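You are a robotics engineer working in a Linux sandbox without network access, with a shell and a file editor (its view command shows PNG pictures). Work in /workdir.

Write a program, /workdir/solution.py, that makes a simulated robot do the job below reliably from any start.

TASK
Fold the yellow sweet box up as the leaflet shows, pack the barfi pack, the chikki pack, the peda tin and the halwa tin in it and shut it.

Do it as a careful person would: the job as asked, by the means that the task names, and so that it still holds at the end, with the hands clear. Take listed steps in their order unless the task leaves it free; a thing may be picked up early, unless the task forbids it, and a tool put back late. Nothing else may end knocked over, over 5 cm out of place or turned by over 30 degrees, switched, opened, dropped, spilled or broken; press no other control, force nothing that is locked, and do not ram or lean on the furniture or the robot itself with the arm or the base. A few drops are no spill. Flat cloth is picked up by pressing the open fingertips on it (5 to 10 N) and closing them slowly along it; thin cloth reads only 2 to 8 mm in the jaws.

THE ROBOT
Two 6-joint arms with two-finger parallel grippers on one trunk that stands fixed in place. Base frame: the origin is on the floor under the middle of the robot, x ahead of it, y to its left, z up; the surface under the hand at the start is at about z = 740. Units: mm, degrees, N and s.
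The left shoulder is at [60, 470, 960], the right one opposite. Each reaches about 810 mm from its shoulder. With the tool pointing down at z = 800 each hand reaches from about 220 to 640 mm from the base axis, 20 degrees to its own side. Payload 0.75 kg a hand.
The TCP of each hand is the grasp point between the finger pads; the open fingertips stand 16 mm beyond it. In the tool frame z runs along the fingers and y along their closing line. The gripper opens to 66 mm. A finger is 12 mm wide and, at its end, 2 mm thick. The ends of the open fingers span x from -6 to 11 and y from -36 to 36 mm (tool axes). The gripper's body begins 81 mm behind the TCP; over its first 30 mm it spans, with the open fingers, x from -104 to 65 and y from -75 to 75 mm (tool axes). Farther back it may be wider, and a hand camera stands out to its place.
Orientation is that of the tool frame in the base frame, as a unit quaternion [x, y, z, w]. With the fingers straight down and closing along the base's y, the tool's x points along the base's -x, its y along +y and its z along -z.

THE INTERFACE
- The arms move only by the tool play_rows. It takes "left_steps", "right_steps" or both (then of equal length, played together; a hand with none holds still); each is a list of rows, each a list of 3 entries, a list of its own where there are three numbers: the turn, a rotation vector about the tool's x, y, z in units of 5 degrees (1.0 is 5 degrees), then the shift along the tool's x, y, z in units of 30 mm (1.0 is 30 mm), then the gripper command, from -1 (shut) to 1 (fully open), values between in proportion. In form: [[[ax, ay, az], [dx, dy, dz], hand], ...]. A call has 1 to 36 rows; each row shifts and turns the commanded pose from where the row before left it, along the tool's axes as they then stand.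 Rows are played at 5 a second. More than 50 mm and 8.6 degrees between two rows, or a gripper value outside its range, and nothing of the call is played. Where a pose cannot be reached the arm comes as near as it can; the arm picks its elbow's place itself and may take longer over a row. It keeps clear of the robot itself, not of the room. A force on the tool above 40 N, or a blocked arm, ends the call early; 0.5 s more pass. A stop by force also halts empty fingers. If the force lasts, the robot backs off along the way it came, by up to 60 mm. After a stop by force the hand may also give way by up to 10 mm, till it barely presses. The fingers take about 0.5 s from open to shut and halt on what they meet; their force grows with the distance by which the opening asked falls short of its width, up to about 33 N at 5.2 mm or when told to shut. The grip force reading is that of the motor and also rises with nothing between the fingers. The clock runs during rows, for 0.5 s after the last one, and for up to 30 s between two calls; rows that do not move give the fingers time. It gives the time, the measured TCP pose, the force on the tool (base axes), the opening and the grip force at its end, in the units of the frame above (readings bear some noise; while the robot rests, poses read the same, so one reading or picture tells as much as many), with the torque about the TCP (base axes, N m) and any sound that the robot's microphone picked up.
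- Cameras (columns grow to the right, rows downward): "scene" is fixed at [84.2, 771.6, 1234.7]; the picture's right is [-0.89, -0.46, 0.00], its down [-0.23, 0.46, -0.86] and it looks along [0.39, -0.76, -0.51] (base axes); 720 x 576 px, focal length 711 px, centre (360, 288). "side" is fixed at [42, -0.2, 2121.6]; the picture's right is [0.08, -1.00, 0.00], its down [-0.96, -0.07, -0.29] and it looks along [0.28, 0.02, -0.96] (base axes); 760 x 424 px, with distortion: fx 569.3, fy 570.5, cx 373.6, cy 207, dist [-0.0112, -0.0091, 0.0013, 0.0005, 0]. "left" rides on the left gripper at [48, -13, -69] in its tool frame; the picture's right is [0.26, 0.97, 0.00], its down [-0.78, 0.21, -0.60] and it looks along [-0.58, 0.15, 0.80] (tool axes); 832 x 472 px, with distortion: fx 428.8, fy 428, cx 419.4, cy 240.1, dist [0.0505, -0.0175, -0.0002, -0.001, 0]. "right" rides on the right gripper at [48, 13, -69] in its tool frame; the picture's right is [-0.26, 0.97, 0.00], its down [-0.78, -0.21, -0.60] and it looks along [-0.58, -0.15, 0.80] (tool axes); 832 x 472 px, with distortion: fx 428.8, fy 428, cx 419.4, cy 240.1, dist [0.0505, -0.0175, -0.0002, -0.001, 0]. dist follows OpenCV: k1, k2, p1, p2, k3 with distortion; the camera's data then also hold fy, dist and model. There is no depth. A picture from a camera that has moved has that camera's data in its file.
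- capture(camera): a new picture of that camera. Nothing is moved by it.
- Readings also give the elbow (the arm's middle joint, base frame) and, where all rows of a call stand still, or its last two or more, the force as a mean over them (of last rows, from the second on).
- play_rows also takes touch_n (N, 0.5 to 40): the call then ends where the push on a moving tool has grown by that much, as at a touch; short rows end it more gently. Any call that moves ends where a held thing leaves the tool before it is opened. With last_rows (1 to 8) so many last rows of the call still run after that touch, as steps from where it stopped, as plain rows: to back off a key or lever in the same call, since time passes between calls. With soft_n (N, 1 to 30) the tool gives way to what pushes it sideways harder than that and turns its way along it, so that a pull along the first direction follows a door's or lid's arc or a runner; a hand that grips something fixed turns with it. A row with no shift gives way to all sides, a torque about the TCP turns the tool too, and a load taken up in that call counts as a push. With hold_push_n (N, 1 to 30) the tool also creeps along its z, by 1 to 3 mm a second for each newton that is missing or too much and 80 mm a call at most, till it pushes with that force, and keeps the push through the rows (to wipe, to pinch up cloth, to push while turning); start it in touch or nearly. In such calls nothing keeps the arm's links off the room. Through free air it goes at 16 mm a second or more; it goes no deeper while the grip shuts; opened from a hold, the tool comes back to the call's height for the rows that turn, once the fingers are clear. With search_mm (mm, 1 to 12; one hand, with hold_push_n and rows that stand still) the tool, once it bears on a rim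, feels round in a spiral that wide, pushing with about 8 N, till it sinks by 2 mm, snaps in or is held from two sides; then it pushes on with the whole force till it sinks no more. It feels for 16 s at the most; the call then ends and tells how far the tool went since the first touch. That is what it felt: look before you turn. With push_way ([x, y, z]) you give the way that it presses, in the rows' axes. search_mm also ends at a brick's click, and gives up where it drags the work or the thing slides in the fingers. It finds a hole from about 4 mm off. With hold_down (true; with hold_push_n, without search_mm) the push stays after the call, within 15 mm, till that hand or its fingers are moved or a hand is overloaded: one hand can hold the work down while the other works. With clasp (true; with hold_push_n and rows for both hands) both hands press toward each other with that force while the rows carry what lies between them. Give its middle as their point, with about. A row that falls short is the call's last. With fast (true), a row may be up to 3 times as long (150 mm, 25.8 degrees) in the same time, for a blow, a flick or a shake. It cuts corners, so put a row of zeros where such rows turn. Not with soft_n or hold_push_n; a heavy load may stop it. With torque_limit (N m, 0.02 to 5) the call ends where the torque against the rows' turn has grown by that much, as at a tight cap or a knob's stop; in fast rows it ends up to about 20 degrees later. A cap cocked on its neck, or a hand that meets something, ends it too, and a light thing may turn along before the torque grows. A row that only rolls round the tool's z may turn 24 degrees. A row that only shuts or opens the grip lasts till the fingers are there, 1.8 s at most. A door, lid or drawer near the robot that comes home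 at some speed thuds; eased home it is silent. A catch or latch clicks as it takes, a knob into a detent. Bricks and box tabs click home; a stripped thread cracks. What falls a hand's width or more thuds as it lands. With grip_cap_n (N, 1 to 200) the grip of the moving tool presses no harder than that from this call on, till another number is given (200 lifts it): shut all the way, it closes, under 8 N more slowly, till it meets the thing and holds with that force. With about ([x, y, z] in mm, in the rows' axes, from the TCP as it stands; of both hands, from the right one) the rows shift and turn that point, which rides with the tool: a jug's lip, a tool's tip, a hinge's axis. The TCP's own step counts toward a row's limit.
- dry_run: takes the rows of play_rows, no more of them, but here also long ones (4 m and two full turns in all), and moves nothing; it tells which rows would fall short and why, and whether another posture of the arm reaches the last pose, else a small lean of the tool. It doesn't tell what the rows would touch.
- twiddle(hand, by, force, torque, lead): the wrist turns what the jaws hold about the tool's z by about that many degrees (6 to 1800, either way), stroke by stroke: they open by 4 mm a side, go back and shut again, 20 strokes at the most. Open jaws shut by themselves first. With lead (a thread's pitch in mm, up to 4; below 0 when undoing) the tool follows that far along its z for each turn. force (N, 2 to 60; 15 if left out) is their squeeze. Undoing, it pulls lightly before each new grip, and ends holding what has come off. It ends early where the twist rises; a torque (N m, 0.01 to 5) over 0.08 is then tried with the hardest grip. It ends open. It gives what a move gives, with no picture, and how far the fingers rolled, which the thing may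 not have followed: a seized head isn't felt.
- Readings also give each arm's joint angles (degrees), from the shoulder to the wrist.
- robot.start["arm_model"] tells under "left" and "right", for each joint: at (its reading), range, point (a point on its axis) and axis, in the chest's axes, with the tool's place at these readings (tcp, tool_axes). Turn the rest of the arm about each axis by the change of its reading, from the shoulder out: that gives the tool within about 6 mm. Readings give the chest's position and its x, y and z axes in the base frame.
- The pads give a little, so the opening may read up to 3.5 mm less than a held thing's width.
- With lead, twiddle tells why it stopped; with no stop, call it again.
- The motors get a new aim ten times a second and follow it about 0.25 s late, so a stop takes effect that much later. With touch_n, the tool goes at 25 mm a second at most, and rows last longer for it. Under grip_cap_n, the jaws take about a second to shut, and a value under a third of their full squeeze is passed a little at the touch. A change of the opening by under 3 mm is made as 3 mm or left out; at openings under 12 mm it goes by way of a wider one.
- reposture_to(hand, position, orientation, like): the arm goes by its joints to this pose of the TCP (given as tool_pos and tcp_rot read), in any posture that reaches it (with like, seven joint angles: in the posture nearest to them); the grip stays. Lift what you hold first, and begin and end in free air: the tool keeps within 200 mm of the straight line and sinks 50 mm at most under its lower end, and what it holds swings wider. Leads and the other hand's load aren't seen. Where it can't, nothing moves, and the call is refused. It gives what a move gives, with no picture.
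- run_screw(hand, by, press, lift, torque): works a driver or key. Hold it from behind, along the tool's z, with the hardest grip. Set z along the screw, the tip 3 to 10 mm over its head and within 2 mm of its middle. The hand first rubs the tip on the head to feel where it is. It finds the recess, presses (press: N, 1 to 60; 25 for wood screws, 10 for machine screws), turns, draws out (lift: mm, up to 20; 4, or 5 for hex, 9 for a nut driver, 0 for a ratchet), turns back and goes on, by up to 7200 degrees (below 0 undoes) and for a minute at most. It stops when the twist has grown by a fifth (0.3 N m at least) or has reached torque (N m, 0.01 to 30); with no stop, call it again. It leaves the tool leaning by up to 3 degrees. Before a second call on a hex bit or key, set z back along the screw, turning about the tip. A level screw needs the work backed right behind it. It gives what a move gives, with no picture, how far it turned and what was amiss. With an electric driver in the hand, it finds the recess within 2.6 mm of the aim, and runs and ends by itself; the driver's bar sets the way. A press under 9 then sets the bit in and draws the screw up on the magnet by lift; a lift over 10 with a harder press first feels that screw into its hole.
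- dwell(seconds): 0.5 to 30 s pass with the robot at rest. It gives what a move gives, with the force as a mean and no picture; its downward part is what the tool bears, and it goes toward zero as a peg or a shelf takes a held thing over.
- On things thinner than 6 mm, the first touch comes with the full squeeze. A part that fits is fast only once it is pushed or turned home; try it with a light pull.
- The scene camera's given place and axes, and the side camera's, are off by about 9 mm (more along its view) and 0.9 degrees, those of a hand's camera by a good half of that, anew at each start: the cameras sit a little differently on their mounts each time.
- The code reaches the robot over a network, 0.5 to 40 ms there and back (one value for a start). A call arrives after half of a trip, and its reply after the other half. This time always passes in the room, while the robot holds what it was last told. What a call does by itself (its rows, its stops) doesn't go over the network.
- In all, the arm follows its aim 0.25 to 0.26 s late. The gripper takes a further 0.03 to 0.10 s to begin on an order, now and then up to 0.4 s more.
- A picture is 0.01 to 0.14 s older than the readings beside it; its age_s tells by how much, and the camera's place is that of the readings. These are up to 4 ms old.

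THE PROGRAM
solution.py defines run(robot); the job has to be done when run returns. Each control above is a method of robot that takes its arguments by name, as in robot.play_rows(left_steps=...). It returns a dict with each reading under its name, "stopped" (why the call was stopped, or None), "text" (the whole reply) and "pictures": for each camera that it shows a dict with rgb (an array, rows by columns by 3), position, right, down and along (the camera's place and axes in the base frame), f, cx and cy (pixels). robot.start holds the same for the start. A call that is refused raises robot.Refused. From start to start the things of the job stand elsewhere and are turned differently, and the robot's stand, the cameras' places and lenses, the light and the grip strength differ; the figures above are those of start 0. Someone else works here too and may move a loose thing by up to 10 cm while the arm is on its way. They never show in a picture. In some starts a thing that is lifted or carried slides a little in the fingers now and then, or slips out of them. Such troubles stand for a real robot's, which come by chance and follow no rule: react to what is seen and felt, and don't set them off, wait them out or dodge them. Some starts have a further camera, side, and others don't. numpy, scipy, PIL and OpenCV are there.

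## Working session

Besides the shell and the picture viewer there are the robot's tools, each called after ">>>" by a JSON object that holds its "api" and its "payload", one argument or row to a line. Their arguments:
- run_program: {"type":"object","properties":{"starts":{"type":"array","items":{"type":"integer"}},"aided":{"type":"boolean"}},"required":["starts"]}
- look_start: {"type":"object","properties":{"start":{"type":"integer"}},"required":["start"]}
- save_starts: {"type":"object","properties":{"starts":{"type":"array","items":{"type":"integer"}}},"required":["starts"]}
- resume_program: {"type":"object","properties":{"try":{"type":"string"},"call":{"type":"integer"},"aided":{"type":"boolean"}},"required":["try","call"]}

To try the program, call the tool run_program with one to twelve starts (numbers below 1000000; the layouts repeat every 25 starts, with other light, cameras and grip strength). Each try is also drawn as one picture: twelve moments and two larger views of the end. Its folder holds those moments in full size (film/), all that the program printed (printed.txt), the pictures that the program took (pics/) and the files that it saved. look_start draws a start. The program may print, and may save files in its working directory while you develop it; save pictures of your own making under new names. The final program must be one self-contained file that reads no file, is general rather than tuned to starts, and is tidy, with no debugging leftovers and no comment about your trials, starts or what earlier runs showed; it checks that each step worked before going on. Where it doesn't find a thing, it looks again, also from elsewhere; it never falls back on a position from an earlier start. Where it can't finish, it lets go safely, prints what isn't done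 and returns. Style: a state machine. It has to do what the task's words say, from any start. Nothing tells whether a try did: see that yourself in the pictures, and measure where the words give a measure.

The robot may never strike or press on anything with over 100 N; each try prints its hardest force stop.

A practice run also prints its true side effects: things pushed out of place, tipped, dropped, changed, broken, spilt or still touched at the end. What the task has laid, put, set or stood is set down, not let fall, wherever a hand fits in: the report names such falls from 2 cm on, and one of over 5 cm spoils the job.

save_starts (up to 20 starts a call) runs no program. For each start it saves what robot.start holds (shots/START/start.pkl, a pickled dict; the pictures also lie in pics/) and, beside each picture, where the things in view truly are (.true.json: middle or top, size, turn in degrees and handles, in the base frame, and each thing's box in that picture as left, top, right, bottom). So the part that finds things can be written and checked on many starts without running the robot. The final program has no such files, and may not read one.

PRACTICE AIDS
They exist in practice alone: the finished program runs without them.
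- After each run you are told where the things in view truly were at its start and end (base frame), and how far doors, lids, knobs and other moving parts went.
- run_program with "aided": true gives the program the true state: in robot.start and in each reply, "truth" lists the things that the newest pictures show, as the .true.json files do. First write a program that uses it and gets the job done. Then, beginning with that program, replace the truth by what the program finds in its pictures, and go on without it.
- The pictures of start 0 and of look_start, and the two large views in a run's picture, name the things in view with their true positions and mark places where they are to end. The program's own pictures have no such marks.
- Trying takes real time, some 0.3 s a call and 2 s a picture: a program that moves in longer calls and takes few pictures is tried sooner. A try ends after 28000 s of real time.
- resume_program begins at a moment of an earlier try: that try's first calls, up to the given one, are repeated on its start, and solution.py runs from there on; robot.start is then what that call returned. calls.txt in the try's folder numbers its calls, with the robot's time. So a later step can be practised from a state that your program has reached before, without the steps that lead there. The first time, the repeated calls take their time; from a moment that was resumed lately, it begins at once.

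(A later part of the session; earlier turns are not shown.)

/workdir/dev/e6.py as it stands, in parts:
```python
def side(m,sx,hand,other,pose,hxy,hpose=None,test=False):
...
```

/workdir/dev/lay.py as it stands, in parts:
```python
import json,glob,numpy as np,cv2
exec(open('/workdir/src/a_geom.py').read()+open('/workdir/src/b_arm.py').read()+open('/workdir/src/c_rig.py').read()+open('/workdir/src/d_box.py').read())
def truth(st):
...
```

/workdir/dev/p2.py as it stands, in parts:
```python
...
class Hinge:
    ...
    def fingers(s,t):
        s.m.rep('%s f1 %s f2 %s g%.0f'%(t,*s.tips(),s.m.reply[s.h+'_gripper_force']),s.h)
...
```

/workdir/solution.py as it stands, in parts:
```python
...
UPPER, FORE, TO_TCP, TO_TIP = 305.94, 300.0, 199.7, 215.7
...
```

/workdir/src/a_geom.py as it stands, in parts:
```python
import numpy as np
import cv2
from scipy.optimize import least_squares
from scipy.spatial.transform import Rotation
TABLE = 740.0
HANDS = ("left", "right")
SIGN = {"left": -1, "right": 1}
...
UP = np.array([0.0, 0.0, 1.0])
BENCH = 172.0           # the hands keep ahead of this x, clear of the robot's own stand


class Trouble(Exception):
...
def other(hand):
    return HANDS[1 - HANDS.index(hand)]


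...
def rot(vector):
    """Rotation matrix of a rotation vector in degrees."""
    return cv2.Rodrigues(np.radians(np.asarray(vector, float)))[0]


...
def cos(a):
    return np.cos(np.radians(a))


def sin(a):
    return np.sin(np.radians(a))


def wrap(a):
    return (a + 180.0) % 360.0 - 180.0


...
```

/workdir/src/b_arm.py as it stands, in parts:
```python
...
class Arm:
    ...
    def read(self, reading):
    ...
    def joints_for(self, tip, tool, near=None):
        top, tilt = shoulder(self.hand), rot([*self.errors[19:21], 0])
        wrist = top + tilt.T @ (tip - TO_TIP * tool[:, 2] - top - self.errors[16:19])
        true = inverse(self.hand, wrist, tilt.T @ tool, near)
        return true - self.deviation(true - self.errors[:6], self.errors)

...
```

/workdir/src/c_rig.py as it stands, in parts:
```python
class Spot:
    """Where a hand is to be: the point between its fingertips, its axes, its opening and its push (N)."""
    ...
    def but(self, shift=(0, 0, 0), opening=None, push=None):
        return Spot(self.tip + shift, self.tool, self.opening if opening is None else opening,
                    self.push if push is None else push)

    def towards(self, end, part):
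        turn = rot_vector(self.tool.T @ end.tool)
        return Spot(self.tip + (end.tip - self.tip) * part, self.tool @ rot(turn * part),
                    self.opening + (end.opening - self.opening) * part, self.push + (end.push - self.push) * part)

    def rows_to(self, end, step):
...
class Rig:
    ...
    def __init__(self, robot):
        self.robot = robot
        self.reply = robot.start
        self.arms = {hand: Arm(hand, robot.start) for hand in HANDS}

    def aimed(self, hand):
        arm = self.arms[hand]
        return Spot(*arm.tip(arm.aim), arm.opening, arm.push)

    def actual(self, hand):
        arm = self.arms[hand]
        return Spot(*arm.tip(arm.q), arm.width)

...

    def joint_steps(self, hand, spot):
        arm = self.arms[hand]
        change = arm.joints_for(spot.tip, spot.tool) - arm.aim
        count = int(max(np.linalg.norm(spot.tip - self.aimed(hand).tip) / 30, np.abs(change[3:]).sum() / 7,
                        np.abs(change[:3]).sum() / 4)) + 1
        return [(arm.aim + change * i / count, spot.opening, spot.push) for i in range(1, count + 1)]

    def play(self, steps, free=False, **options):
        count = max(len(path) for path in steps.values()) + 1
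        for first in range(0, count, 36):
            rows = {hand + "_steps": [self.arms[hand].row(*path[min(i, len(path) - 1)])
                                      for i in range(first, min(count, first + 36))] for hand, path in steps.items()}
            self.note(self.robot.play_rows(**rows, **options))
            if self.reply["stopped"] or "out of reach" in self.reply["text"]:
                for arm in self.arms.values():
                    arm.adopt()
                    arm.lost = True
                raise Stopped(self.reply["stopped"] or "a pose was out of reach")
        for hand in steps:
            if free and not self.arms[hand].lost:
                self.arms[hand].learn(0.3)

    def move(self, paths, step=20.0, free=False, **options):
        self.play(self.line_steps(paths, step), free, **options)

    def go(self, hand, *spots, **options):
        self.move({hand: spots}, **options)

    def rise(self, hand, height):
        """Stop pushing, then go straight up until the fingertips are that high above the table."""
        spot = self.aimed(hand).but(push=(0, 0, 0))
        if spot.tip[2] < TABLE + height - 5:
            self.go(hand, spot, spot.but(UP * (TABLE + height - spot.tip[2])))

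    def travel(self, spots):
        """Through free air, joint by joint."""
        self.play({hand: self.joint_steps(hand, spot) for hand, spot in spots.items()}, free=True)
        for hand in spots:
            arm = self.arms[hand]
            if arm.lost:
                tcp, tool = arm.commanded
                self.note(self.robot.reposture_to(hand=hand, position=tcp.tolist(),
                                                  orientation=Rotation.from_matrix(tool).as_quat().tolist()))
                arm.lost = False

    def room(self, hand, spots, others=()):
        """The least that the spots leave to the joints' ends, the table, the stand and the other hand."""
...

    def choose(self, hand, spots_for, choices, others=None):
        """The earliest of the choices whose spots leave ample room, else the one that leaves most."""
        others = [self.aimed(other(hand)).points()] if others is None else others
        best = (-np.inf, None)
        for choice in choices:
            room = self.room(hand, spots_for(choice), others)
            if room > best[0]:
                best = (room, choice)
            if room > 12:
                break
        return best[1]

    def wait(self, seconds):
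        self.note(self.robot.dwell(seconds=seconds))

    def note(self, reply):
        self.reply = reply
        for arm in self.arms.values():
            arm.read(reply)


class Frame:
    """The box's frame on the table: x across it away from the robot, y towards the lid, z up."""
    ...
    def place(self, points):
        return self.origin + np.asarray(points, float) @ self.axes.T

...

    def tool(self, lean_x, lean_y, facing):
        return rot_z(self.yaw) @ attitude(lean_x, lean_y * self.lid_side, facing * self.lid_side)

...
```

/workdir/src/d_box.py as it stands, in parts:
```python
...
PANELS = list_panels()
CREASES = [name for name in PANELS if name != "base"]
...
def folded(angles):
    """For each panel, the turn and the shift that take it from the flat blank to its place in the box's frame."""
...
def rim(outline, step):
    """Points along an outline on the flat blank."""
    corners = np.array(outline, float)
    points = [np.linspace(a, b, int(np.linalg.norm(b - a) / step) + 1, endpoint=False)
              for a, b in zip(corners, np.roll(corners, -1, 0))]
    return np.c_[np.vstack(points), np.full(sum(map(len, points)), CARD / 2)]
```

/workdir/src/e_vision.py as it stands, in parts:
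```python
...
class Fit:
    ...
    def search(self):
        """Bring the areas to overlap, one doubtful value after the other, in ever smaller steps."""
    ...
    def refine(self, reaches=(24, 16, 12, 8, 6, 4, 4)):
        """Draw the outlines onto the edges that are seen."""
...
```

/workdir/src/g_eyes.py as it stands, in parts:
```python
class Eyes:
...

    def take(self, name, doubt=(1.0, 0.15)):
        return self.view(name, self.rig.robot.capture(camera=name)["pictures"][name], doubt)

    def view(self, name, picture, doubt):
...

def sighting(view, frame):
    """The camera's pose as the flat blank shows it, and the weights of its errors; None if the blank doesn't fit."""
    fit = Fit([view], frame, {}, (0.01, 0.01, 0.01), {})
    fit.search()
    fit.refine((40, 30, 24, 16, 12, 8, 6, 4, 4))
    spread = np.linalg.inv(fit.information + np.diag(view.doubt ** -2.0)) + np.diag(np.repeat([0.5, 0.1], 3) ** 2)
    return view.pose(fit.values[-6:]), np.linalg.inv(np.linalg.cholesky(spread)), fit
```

```bash
cd /workdir; cp -r src /tmp/src_old; python3 - <<'E'
p='/workdir/src/c_rig.py'; s=open(p).read()
a=s.index('    def joint_steps('); b=s.index('    def play(')
s=s[:a]+'''    def joint_steps(self, hand, spot):
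        """The same for a hand whose joints all turn evenly, except that it never dips on its way."""
        arm, start = self.arms[hand], self.aimed(hand)
        change = arm.joints_for(spot.tip, spot.tool) - arm.aim
        count = int(max(np.linalg.norm(spot.tip - start.tip) / 30, np.abs(change[3:]).sum() / 7, np.abs(change[:3]).sum() / 4)) + 1
        steps = []
        for part in np.arange(1, count + 1) / count:
            q = arm.aim + change * part
            tip, tool = arm.tip(q)
            dip = min(start.tip[2], spot.tip[2]) - tip[2]
            steps.append((arm.joints_for(tip + dip * UP, tool, q) if dip > 1 else q, spot.opening, spot.push))
        return steps

'''+s[b:]
a=s.index('    def rise('); b=s.index('    def travel(')
s=s[:a]+'''    def rise(self, hands, height):
        """Stop pushing, then go straight up until the fingertips are that high above the table."""
        spots = {hand: self.aimed(hand).but(push=(0, 0, 0)) for hand in hands}
        paths = {hand: [spot, spot.but(UP * (TABLE + height - spot.tip[2]))] for hand, spot in spots.items()
                 if spot.tip[2] < TABLE + height - 5}
        if paths:
            self.move(paths)

'''+s[b:]
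s=s.replace('''    def choose(self, hand, spots_for, choices, others=None):
        """The earliest of the choices whose spots leave ample room, else the one that leaves most."""
''','''    def choose(self, hand, spots_for, choices, others=None, least=-np.inf):
        """The earliest of the choices whose spots leave ample room, else the one that leaves most, if that is enough."""
''').replace("        best = (-np.inf, None)\n","        best = (least, None)\n")
open(p,'w').write(s)

p='/workdir/src/a_geom.py'; s=open(p).read()
s=s.replace('''BENCH = 172.0           # the hands keep ahead of this x, clear of the robot's own stand
''','''BENCH = 172.0           # the hands keep ahead of this x, clear of the robot's own stand
LEAFLET = 580.0         # and, over the box, short of the leaflet, which slopes back from beyond this x
''')
s=s.replace('''def wrap(a):''','''def heading(a):
    return np.array([cos(a), sin(a), 0.0])


def wrap(a):''')
open(p,'w').write(s)

p='/workdir/src/g_eyes.py'; s=open(p).read()
s=s.replace('''    def take(self, name''','''    def spot(self, hand, target, bearing, slope, distance, roll=0.0):
        """The spot from which the hand's camera, at that bearing and slope from the target, sees it beyond the fingers."""
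        shift, axes = self.mounts[hand]
        eye = target + distance * (sin(slope) * heading(bearing) + cos(slope) * UP)
        along, right = -sin(slope - 9) * heading(bearing) - cos(slope - 9) * UP, heading(bearing + 90)
        tool = rot(along * roll) @ np.array([right, np.cross(along, right), along]).T @ axes.T
        return Spot(eye - tool @ (shift - TO_TIP * UP), tool, 66)

    def survey(self, hand, frame, count):
        """Spots all over the flat blank with joint angles as unlike as may be, in the order of the wrist's roll."""
        spots = [self.spot(hand, frame.place((0, y, 0)), *sight) for y in (-60, 50, 160)
                 for sight in itertools.product(range(0, 360, 30), (16, 38, 60), (230, 320), (-18, 0, 18))]
        spots = [spot for spot in spots if spot.tip[2] > TABLE + 75 and SIGN[hand] * spot.tip[1] < 150
                 and (spot.points() @ (1, 0, -0.55)).max() < LEAFLET - 0.55 * TABLE - 30
                 and spot.points()[:, 0].min() > BENCH + 25 and self.rig.room(hand, [spot]) > 15]
        joints = np.array([self.rig.arms[hand].joints_for(spot.tip, spot.tool) for spot in spots])
        scaled, chosen = joints / joints.std(0), [int(joints[:, 5].argmin())]
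        while len(chosen) < count:
            chosen.append(int(np.linalg.norm(scaled[:, None] - scaled[chosen], axis=2).min(1).argmax()))
        return [spots[k] for k in sorted(chosen, key=lambda k: joints[k, 5])]

    def take(self, name''')
a=s.index('def sighting(')
s=s[:a]+'''def sighting(view, frame):
    """The camera's pose as the flat blank shows it, and the weights of its errors; None if the blank doesn't fit."""
    fit = Fit([view], frame, {}, (0.01, 0.01, 0.01), {})
    fit.search()
    fit.refine((40, 30, 24, 16, 12, 8, 6, 4, 4))
    if fit.agreement < 0.7:
        return None
    spread = np.linalg.inv(fit.information + np.diag(view.doubt ** -2.0)) + np.diag(np.repeat([0.5, 0.1], 3) ** 2)
    return view.pose(fit.values[-6:]), np.linalg.inv(np.linalg.cholesky(spread))
'''
open(p,'w').write(s)
p='/workdir/src/a_geom.py'; s=open(p).read()
s=s.replace("import numpy as np\nimport cv2\n","import itertools\nfrom collections import Counter\n\nimport cv2\nimport numpy as np\n")
open(p,'w').write(s)

p='/workdir/src/d_box.py'; s=open(p).read()
s+='''

def spread(name):
    """Points all over a panel, on the flat blank."""
    points = rim(PANELS[name][3], 12.0)
    return np.vstack([points.mean(0) + (points - points.mean(0))[::step] / step for step in (1, 2, 4)])


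SPREADS = {name: spread(name) for name in PANELS}


def surface(frame, angles):
    """Points all over the box, in the base frame."""
    return frame.place(np.vstack([SPREADS[name] @ turn.T + shift for name, (turn, shift) in folded(angles).items()]))
'''
open(p,'w').write(s)
E
git mv 2>/dev/null; mv src/g_eyes.py src/f_eyes.py; mv src/f_hands.py src/g_hands.py
cat > src/g_hands.py <<'E'


# ---------------------------------------------------------------- handwork

class Crease:
    """A crease that lies on the table, and the hand's spots for turning the flap beyond it."""

    def __init__(self, frame, point, out, length):
        self.frame, self.length = frame, length
        self.point, self.out = np.array([*point, 0.0]), np.array([*out, 0.0])
        self.slant, self.facing = 0, 0

    def poses(self, slants):
        """Slants along the crease, with either facing that closes the fingers across it."""
        return [(slant, facing) for slant in slants for facing in ((270, 90) if self.out[0] else (180, 0))]

    def posed(self, pose):
        self.slant, self.facing = pose
        return self

    def tool(self, lean):
        frame = self.frame
        slant = (0, self.slant) if self.out[0] else (self.slant, 0)
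        return rot(frame.axes @ np.cross(UP, self.out) * frame.lid_side * lean) @ frame.tool(*slant, self.facing)

    def along(self, angle):
        return cos(angle) * self.out + sin(angle) * UP

    def pinch(self, turn, span, opening, height, force=0.0):
        """The inner fingertip on the card short of the crease, the outer one 'span' from it, turned up about it."""
        inner = self.point - (62 - self.length) * self.out + height * UP
        return Spot(self.frame.place(inner + span / 2 * self.along(turn)), self.tool(-turn), opening, (0, 0, -force))

    def behind(self, angle, radius, lean, opening=66.0, press=0.0, drive=0.0, deeper=0.0):
        """The outer fingertip behind the flap at that angle, pressing towards the crease and driving it on."""
        frame, tool = self.frame, self.tool(lean)
        radial, normal = self.along(angle), self.along(angle + 90)
        finger = frame.place(self.point + 1.5 * UP + radius * radial - 1.5 * normal) + deeper * tool[:, 2]
        across = tool[:, 1] * np.sign(tool[:, 1] @ frame.axes @ self.out)
        return Spot(finger - opening / 2 * across, tool, opening, frame.axes @ (drive * normal - press * radial))


class Hands:
    """What the two hands do to the box. 'front' is the hand on the front wall's side, 'back' the other."""

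    def __init__(self, rig, frame):
        self.rig, self.frame, self.angles = rig, frame, dict.fromkeys(CREASES, 0.0)
        self.front, self.back = ("right", "left") if frame.lid_side > 0 else ("left", "right")

    def end(self, hand):
        return 1 if hand == self.back else -1

    def surface(self):
        return surface(self.frame, self.angles)

    def headroom(self):
        """The height at which the fingertips pass over the box."""
        return max(85.0, self.surface()[:, 2].max() - TABLE + 30)

    def approach(self, hand, spot):
        """Over the box to above the spot, and down to it."""
        rig, height = self.rig, self.headroom()
        rig.rise([hand], height)
        rig.travel({hand: spot.but(UP * max(0.0, TABLE + height - spot.tip[2]), push=(0, 0, 0))})
        if spot.tip[2] < TABLE + height:
            rig.go(hand, spot, free=True)

    def let_go(self, hands):
        """From wherever the hands have stopped: stop pushing, open the fingers a little and draw back along them."""
        spots = {hand: self.rig.actual(hand) for hand in hands}
        paths = {}
        for hand, spot in spots.items():
            spot.opening = min(66.0, spot.opening + 16)
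            if spot.tip[2] < TABLE + self.headroom():
                paths[hand] = [spot, spot.but(4 * UP), spot.but(45 * UP - 25 * spot.tool[:, 2])]
        if paths:
            self.rig.move(paths, 12, grip_cap_n=200)

    def hold(self, hand, x, y, leans=(28, 34, 22, 40)):
        """Press the card down on the table with the shut fingers, leaning out of the other hand's way."""
        rig, end = self.rig, self.end(hand)
        poses = [(0, end * lean, facing) for lean in leans for facing in (180 + 90 * end, 180 - 90 * end)]
        pose = rig.choose(hand, lambda pose: [self.frame.spot((x, y, z), pose) for z in (3, 85)], poses, [])
        self.approach(hand, self.frame.spot((x, y, 13), pose))
        rig.go(hand, self.frame.spot((x, y, 3), pose), self.frame.spot((x, y, 3), pose, push=(0, 0, -17)), step=5)

    def drag(self, goal):
        """Slide the blank to the goal with the fingertips of both hands."""
        rig, start = self.rig, self.frame
        holds = {self.back: ((0, 190), (0, 12, 90)), self.front: ((0, -20), (0, -15, 270))}

        def spot(frame, hand, height, push=(0, 0, 0)):
            return frame.spot((*holds[hand][0], height), holds[hand][1]).but(push=push)

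        rig.rise(HANDS, self.headroom())
        rig.travel({hand: spot(start, hand, self.headroom()) for hand in HANDS})
        rig.move({hand: [spot(start, hand, 13)] for hand in HANDS}, free=True)
        rig.move({hand: [spot(start, hand, 3), spot(start, hand, 3, -9 * UP)] for hand in HANDS}, 5)
        paths = {}
        for hand in HANDS:
            height = rig.actual(hand).tip[2] - TABLE
            way = spot(goal, hand, 0).tip - spot(start, hand, 0).tip
            push = 3.5 * way / max(np.linalg.norm(way), 1.0) - 5 * UP
            paths[hand] = [spot(start.towards(goal, part), hand, height, push) for part in (0, 0.25, 0.5, 0.75, 1)]
        rig.move(paths, 8)
        rig.move({hand: [rig.actual(hand).but(UP * z, opening=0) for z in (0, 15, 85)] for hand in HANDS}, 15)

    def slide(self, goal):
        """Take the box by its finished front wall and slide it to the goal."""
        rig, hand, start = self.rig, self.front, self.frame

        def spot(frame, pose, z, opening):
            return frame.spot((0, -68.2, z), pose, opening)

        pose = rig.choose(hand, lambda pose: [spot(frame, pose, z, 40) for frame in (start, goal) for z in (32, 85)],
                          [(lean, 0, facing) for lean in (0, -10, -20) for facing in (180, 0)])
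        self.approach(hand, spot(start, pose, 32, 40))
        rig.go(hand, spot(start, pose, 32, 0), spot(start, pose, 32, 0), grip_cap_n=12)
        rig.go(hand, spot(goal, pose, 32, 0), step=10)
        rig.go(hand, spot(goal, pose, 32, 40), spot(goal, pose, 32, 40), spot(goal, pose, 85, 40), grip_cap_n=200)

    def prise(self, hand, crease):
        """Raise a flat flap: pinch its edge against the card beside the crease and turn the hand."""
        rig, arm = self.rig, self.rig.arms[hand]
        inside, tilt, top, force = 62 - crease.length, 3.0, 45.0, 21.0
        crease.posed(rig.choose(hand, lambda pose: [crease.posed(pose).pinch(turn, 66, 66, 3) for turn in (-6, 8, 20, 32, top)],
                                crease.poses((0, -5, 5, -10, 10, -15, 15, -20, 20))))
        self.approach(hand, crease.pinch(-tilt, 66, 66, 14))
        rig.go(hand, crease.pinch(-tilt, 66, 66, 3), crease.pinch(-tilt, 66, 66, 3, force), step=5)
        height = rig.actual(hand).tip[2] - TABLE + 2.2
        rig.go(hand, crease.pinch(-tilt, 66, 44, height, force), grip_cap_n=10)
        steps, q = [], arm.aim
        for turn in np.r_[1.5, 4.5, np.arange(9.5, top + tilt, 7)] - tilt:
            span = inside * cos(turn) + np.sqrt(crease.length ** 2 - (inside * sin(turn)) ** 2)
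            spot = crease.pinch(turn, span + 4 * max(0, 1 - (turn + tilt) / 15), 44, height, force)
            q = arm.joints_for(spot.tip, spot.tool, q)
            steps.append((q, spot.opening, spot.push))
        rig.play({hand: steps})
        rig.go(hand, crease.pinch(turn, span, 44, height, 8), crease.pinch(turn, 66, 66, height + 2),
               crease.pinch(turn, 66, 66, height + 12), crease.pinch(turn / 2, 66, 66, height + 35),
               crease.pinch(0, 66, 66, height + 70), grip_cap_n=200)

    def push_up(self, hand, crease, angle, slants, radius):
        """Get a finger behind a flap that stands at that angle, and push it upright."""
        rig, length = self.rig, crease.length
        depth = min(length * sin(angle) - 1, 22)
        crease.posed(rig.choose(hand, lambda pose: [crease.posed(pose).behind(min(angle, 45), length + 8, 8, deeper=depth),
                                                    crease.behind(90, radius, 5, 40), crease.behind(135, radius, 15, 40)],
                                crease.poses(slants)))
        if angle > 45:
            self.approach(hand, crease.behind(angle - 14, length, 8, deeper=14))
            rig.go(hand, crease.behind(max(70, angle), radius, 5, 50, drive=2), step=8)
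            return
        self.approach(hand, crease.behind(angle, length + 9, 8, deeper=depth - 7))
        rig.go(hand, crease.behind(angle, length + 8, 8, deeper=depth).but(push=-2 * UP), step=8)
        rig.go(hand, crease.behind(angle, length, 8, press=6, deeper=depth),
               crease.behind(angle + 10, length, 8, press=6, drive=2, deeper=depth),
               crease.behind(max(40, angle + 12), length, 8, press=6, drive=4, deeper=depth + 2),
               crease.behind(max(55, angle + 14), length, 8, press=3, drive=4, deeper=depth + 4),
               crease.behind(max(70, angle + 16), radius, 5, 50, drive=4), step=8)

    def fold(self, hand, crease, angle, to, slants, seconds, drive):
        """Push a flap over to the angle 'to' and keep it there, so that the crease sets."""
        rig, radius = self.rig, crease.length - 14
        self.push_up(hand, crease, angle, slants, radius)
        rig.go(hand, *[crease.behind(a, radius, 5 if a < 130 else 15, 40 if a < 140 else 20, drive=4 if a < 130 else drive)
                       for a in (*np.arange(95, to, 20), to)], step=8)
        rig.wait(seconds)
        away = crease.behind(0.45 * to, radius + 8, 8, 48)
        rig.go(hand, *[crease.behind(a, radius + 2, 12, 30) for a in np.arange(to - 25, 100, -25)],
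               crease.behind(0.5 * to + 10, radius + 4, 8, 48), away, away.but(45 * UP), step=12)

    def brace(self, hand, side):
        """Take a side by its faces, and keep it upright and the box down."""
        rig, end = self.rig, self.end(hand)

        def spot(pose, x, z, opening, force=0):
            return self.frame.spot((side * x, end * (12 + 0.5 * z), z), pose, opening, (0, 0, -force))

        poses = [(side * 9, end * lean, facing) for lean in (28, 34, 22) for facing in (180 + 90 * end, 180 - 90 * end)]
        pose = rig.choose(hand, lambda pose: [spot(pose, 93, 85, 56), spot(pose, 88, 26, 56)], poses, [])
        self.approach(hand, spot(pose, 93, 70, 56))
        rig.go(hand, spot(pose, 86, 26, 56), spot(pose, 83, 26, 0), spot(pose, 83, 26, 0), spot(pose, 86, 26, 0, 12), step=12)

    def fold_ear(self, side, end):
        """Brace the side, sweep its ear round and pinch it flat against the side."""
        rig = self.rig
        hand = self.back if end > 0 else self.front

        def spot(pose, x, y, opening, z=26):
            return self.frame.spot((side * (x + opening / 2), end * y, z), pose, opening)

        self.brace(other(hand), side)
        poses = [(lean_x, end * lean_y, facing) for lean_y in (10, 16, 22, 28, 34) for lean_x in (0, -side * 8) for facing in (270, 90)]
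        pose = rig.choose(hand, lambda pose: [spot(pose, 125, 90, 0), spot(pose, 108, 108, 0), spot(pose, 42, 60, 64),
                                              spot(pose, 77, 36, 12)], poses)
        self.approach(hand, spot(pose, 125, 90, 0))
        rig.go(hand, spot(pose, 105, 102, 0), spot(pose, 80, 107, 24), spot(pose, 58, 100, 48), spot(pose, 44, 82, 62),
               spot(pose, 42, 60, 64), spot(pose, 46, 38, 58), spot(pose, 66, 36, 32), spot(pose, 77, 36, 12), step=8)
        rig.go(hand, spot(pose, 52, 42, 56), spot(pose, 44, 50, 64), spot(pose, 44, 50, 64, 80), spot(pose, 10, 100, 64, 95), step=12)
        braced = rig.aimed(other(hand)).but(push=(0, 0, 0))
        rig.go(other(hand), braced, braced.but(opening=50), braced.but(-70 * braced.tool[:, 2], 50))

    def roll(self):
        """With one finger, push the front wall up and the inner wall over the ears; then pinch both walls together."""
        rig, hand = self.rig, self.front
        way = [(-190, 4, 36, 0, 0, -2), (-176, 3, 36, 0, 4, -1), (-163, 26, 36, 0, 3.5, 1), (-140, 55, 36, 0, 4, 0),
               (-118, 62, 36, 0, 4, -2), (-97, 72, 34, 10, 3.5, -3), (-77, 75, 32, 28, 2.5, -4), (-58, 72, 30, 44, 1.5, -4),
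               (-49, 59, 28, 50, 0, -6), (-45, 44, 16, 43, 1, -5), (-44, 29, 6, 32, 2, -6), (-49, 17, 0, 26, 1, -7),
               (-55, 12, 0, 19, 0, -5), (-62, 10, 0, 12, 0, -3)]       # the finger's y and z, lean, opening, push along y and z

        def path(slant):
            return [self.frame.spot((28, y - opening / 2 * cos(lean), z - opening / 2 * sin(lean)), (slant, -lean, 180), opening, (0, *push))
                    for y, z, lean, opening, *push in way]

        self.hold(self.back, 0, 50, (34, 28))
        spots = path(rig.choose(hand, path, (6, 0, 12)))
        self.approach(hand, spots[0].but(8 * UP, push=(0, 0, 0)))
        rig.go(hand, *spots, step=7)
        rig.go(hand, spots[-1].but(opening=0, push=-4 * UP), grip_cap_n=12)

    def seat(self):
        """While the front hand pinches the wall, press on its top with the other till the tabs click; tells if they did."""
        rig, hand = self.rig, self.back

        def spot(pose, z, force=0):
            return self.frame.spot((-58, -69, z), pose, 0, (0, 0, -force))

        poses = [(-lean_x, lean_y, facing) for lean_x in (15, 22, 28) for lean_y in (15, 25, 32) for facing in (270, 90, 225, 45)]
        pose = rig.choose(hand, lambda pose: [spot(pose, 55), spot(pose, 85)], poses)
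        rig.rise([hand], 75)
        rig.travel({hand: spot(pose, 78).but(self.frame.axes @ (-10, 50, 0))})
        rig.go(hand, spot(pose, 72), free=True)
        rig.go(self.front, rig.aimed(self.front).but(push=-8 * UP))
        rig.go(hand, spot(pose, 58), spot(pose, 57, 3), step=5)
        for force in (12, 20, 24, 27, 30, 33):
            rig.go(hand, spot(pose, 56, force), step=6)
            rig.wait(1)
            if rig.clicks:
                break
        rig.go(hand, spot(pose, 58), spot(pose, 80), spot(pose, 90).but(self.frame.axes @ (0, 80, 0)))
        pinch = rig.aimed(self.front).but(push=(0, 0, 0))
        rig.go(self.front, pinch.but(opening=60), pinch.but(70 * UP, 60), grip_cap_n=200)

    def raise_lid(self):
        """Hold the base down, take the lid by its near wing and stand it upright with the back wall."""
        rig, frame, hand, wing = self.rig, self.frame, self.back, self.angles["near wing"]
        crease, start = Crease(frame, (-77.1, 185), (-1, 0), 42.5), self.angles["back"]

        def spot(pose, back, opening):
            turn, shift = folded({"back": back})["lid"]
            return Spot(frame.place(turn @ (crease.point + 1.5 * UP + 17 * crease.along(wing)) + shift),
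                        frame.axes @ turn @ frame.axes.T @ crease.posed(pose).tool(90 - wing), opening)

        self.hold(self.front, 25, -15, (28, 22))
        pose = rig.choose(hand, lambda pose: [spot(pose, back, 0) for back in (0, 20, 40, 60, 85)], [(42, 90), (42, 270)])
        first, last = spot(pose, start, 36), spot(pose, 85, 40)
        self.approach(hand, first.but(-55 * first.tool[:, 2]))
        rig.go(hand, first, first.but(opening=0), first.but(opening=0), step=10, grip_cap_n=12)
        rig.go(hand, *[spot(pose, back, 0) for back in np.linspace(start, 85, 7)[1:]], step=10)
        rig.wait(6)
        rig.go(hand, last, last, Spot(last.tip + 50 * UP, spot(pose, 55, 40).tool, 40), grip_cap_n=200)

    def shut(self):
        """The back hand brings the lid over; the front hand steadies the box, tucks the flap in and presses the lid flush."""
        rig, frame, front, back = self.rig, self.frame, self.front, self.back
        wall, lid, flap = (self.angles[name] for name in ("back", "lid", "flap"))

        def on_lid(wall, lid, radius):
            turn, shift = folded({"back": wall, "lid": lid})["lid"]
            return turn @ (0, 122.6 + radius, 0) + shift, turn[:, 1], turn[:, 2]

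        def behind(pose, wall, lid, radius, press, drive, lean=35):
            """The foremost finger behind the lid; with a radius beyond its end, hooked that far over it."""
            point, along, inwards = on_lid(wall, lid, min(radius, 134.5))
            over = max(radius - 134.5, 0)
            tip = point + over * np.array([0, -sin(lean), -cos(lean)]) + (35 + 0.45 * over) * np.array([0, cos(lean), -sin(lean)])
            return frame.spot(tip, (pose[0], lean, pose[1]), 66, press * along + drive * inwards)

        def astride(pose, lid, down=3, forward=2):
            """One finger on the lid, the other behind the back wall."""
            top, rear = on_lid(90, lid, 45)[0], np.array([0, 73.1, 36])
            lean = np.degrees(np.arctan2(top[2] - rear[2], rear[1] - top[1]))
            return frame.spot((top + rear) / 2, (pose[0], lean, pose[1]), np.linalg.norm(top - rear), (0, -forward, -down))

        def on_flap(lid, flap, drive=0, off=0, radius=30):
            turn, shift = folded({"back": 90, "lid": lid, "flap": flap})["flap"]
            return frame.spot(turn @ (0, 255.6 + radius, -1 - off) + shift, (0, -48, 180), 0, drive * turn[:, 2])

        def on_wall(y, z, force=0, lean=48, opening=0):
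            return frame.spot((0, y, z), (0, -lean, 180), opening, (0, 0, -force))

        def path(pose):
            way = [(wall, lid, 159.5, -1, 0), (wall + 10, lid + 3, 159.5, -1.5, 1), (max(62, wall + 12), max(6, lid + 4), 149.5, -1, 1.5),
                   (86, max(10, lid + 5), 110, 0, 1.5), (90, max(25, lid + 6), 85, 0, 2), (90, max(40, lid + 7), 56, 0, 2.5, 42),
                   (90, max(48, lid + 8), 48, 0, 3, 46)]
            return [behind(pose, *stage) for stage in way]

        self.approach(front, on_wall(-61, 64))
        rig.go(front, on_wall(-61, 55), on_wall(-61, 54.5, 10), step=5)
        pose = rig.choose(back, lambda pose: path(pose) + [astride(pose, 63), astride(pose, 90)],
                          [(lean, facing) for lean in (0, 10, 20, -10) for facing in (180, 0)])
        self.approach(back, path(pose)[0].but(frame.axes @ (0, 14, 0), push=(0, 0, 0)))
        rig.go(back, *path(pose), step=7)
        rig.go(front, on_wall(-66, 60), on_wall(-115, 66), on_flap(63, flap, 0, 35))
        rig.go(back, astride(pose, 63), step=6)
        rig.go(front, on_flap(63, flap), on_flap(63, max(80, flap), 2), on_flap(63, 95, 4), on_flap(63, 106, 5), step=5)
        rig.move({back: [astride(pose, 71, 4), astride(pose, 79, 5)], front: [on_flap(71, 103, 5), on_flap(79, 101, 4, radius=20)]}, 3)
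        rig.go(front, on_flap(79, 101, 0, 20, 20), on_wall(-100, 105, 0, 30), on_wall(-62, 100, 0, 3, 18))
        rig.move({back: [astride(pose, 84, 6)], front: [on_wall(-61, 68, 0, 3, 18)]}, 4)
        rig.move({back: [astride(pose, 88, 4)], front: [on_wall(-60, 54, 14, 3, 18)]}, 3)
        rig.wait(8)
        rig.go(back, astride(pose, 88, 0, 0), astride(pose, 88, 0, 0).but(frame.axes @ (0, 8, 25), 66), step=4)
        rig.go(front, on_wall(-60, 56, 0, 3, 18), on_wall(-75, 90, 0, 3, 18), step=6)
E
python3 - <<'E'
p='/workdir/src/g_hands.py'; s=open(p).read()
s=s.replace("till the tabs click; tells if they did.","till the tabs click.")
open(p,'w').write(s)
p='/workdir/src/c_rig.py'; s=open(p).read()
s=s.replace('''        self.reply = robot.start
''','''        self.reply, self.clicks = robot.start, 0
''')
s=s.replace('''        self.reply = reply
''','''        self.reply = reply
        self.clicks += "click" in reply["text"]
''')
s=s.replace('''    def tool(self, lean_x, lean_y, facing):''','''    def towards(self, end, part):
        x, y, _ = self.origin + (end.origin - self.origin) * part
        return Frame(x, y, self.yaw + (end.yaw - self.yaw) * part, self.lid_side)

    def tool(self, lean_x, lean_y, facing):''')
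open(p,'w').write(s)
E
grep -h "click" runs/04[3-8]*/printed.txt | head -5
```

```text
129 >> ['heard: click, click']
```

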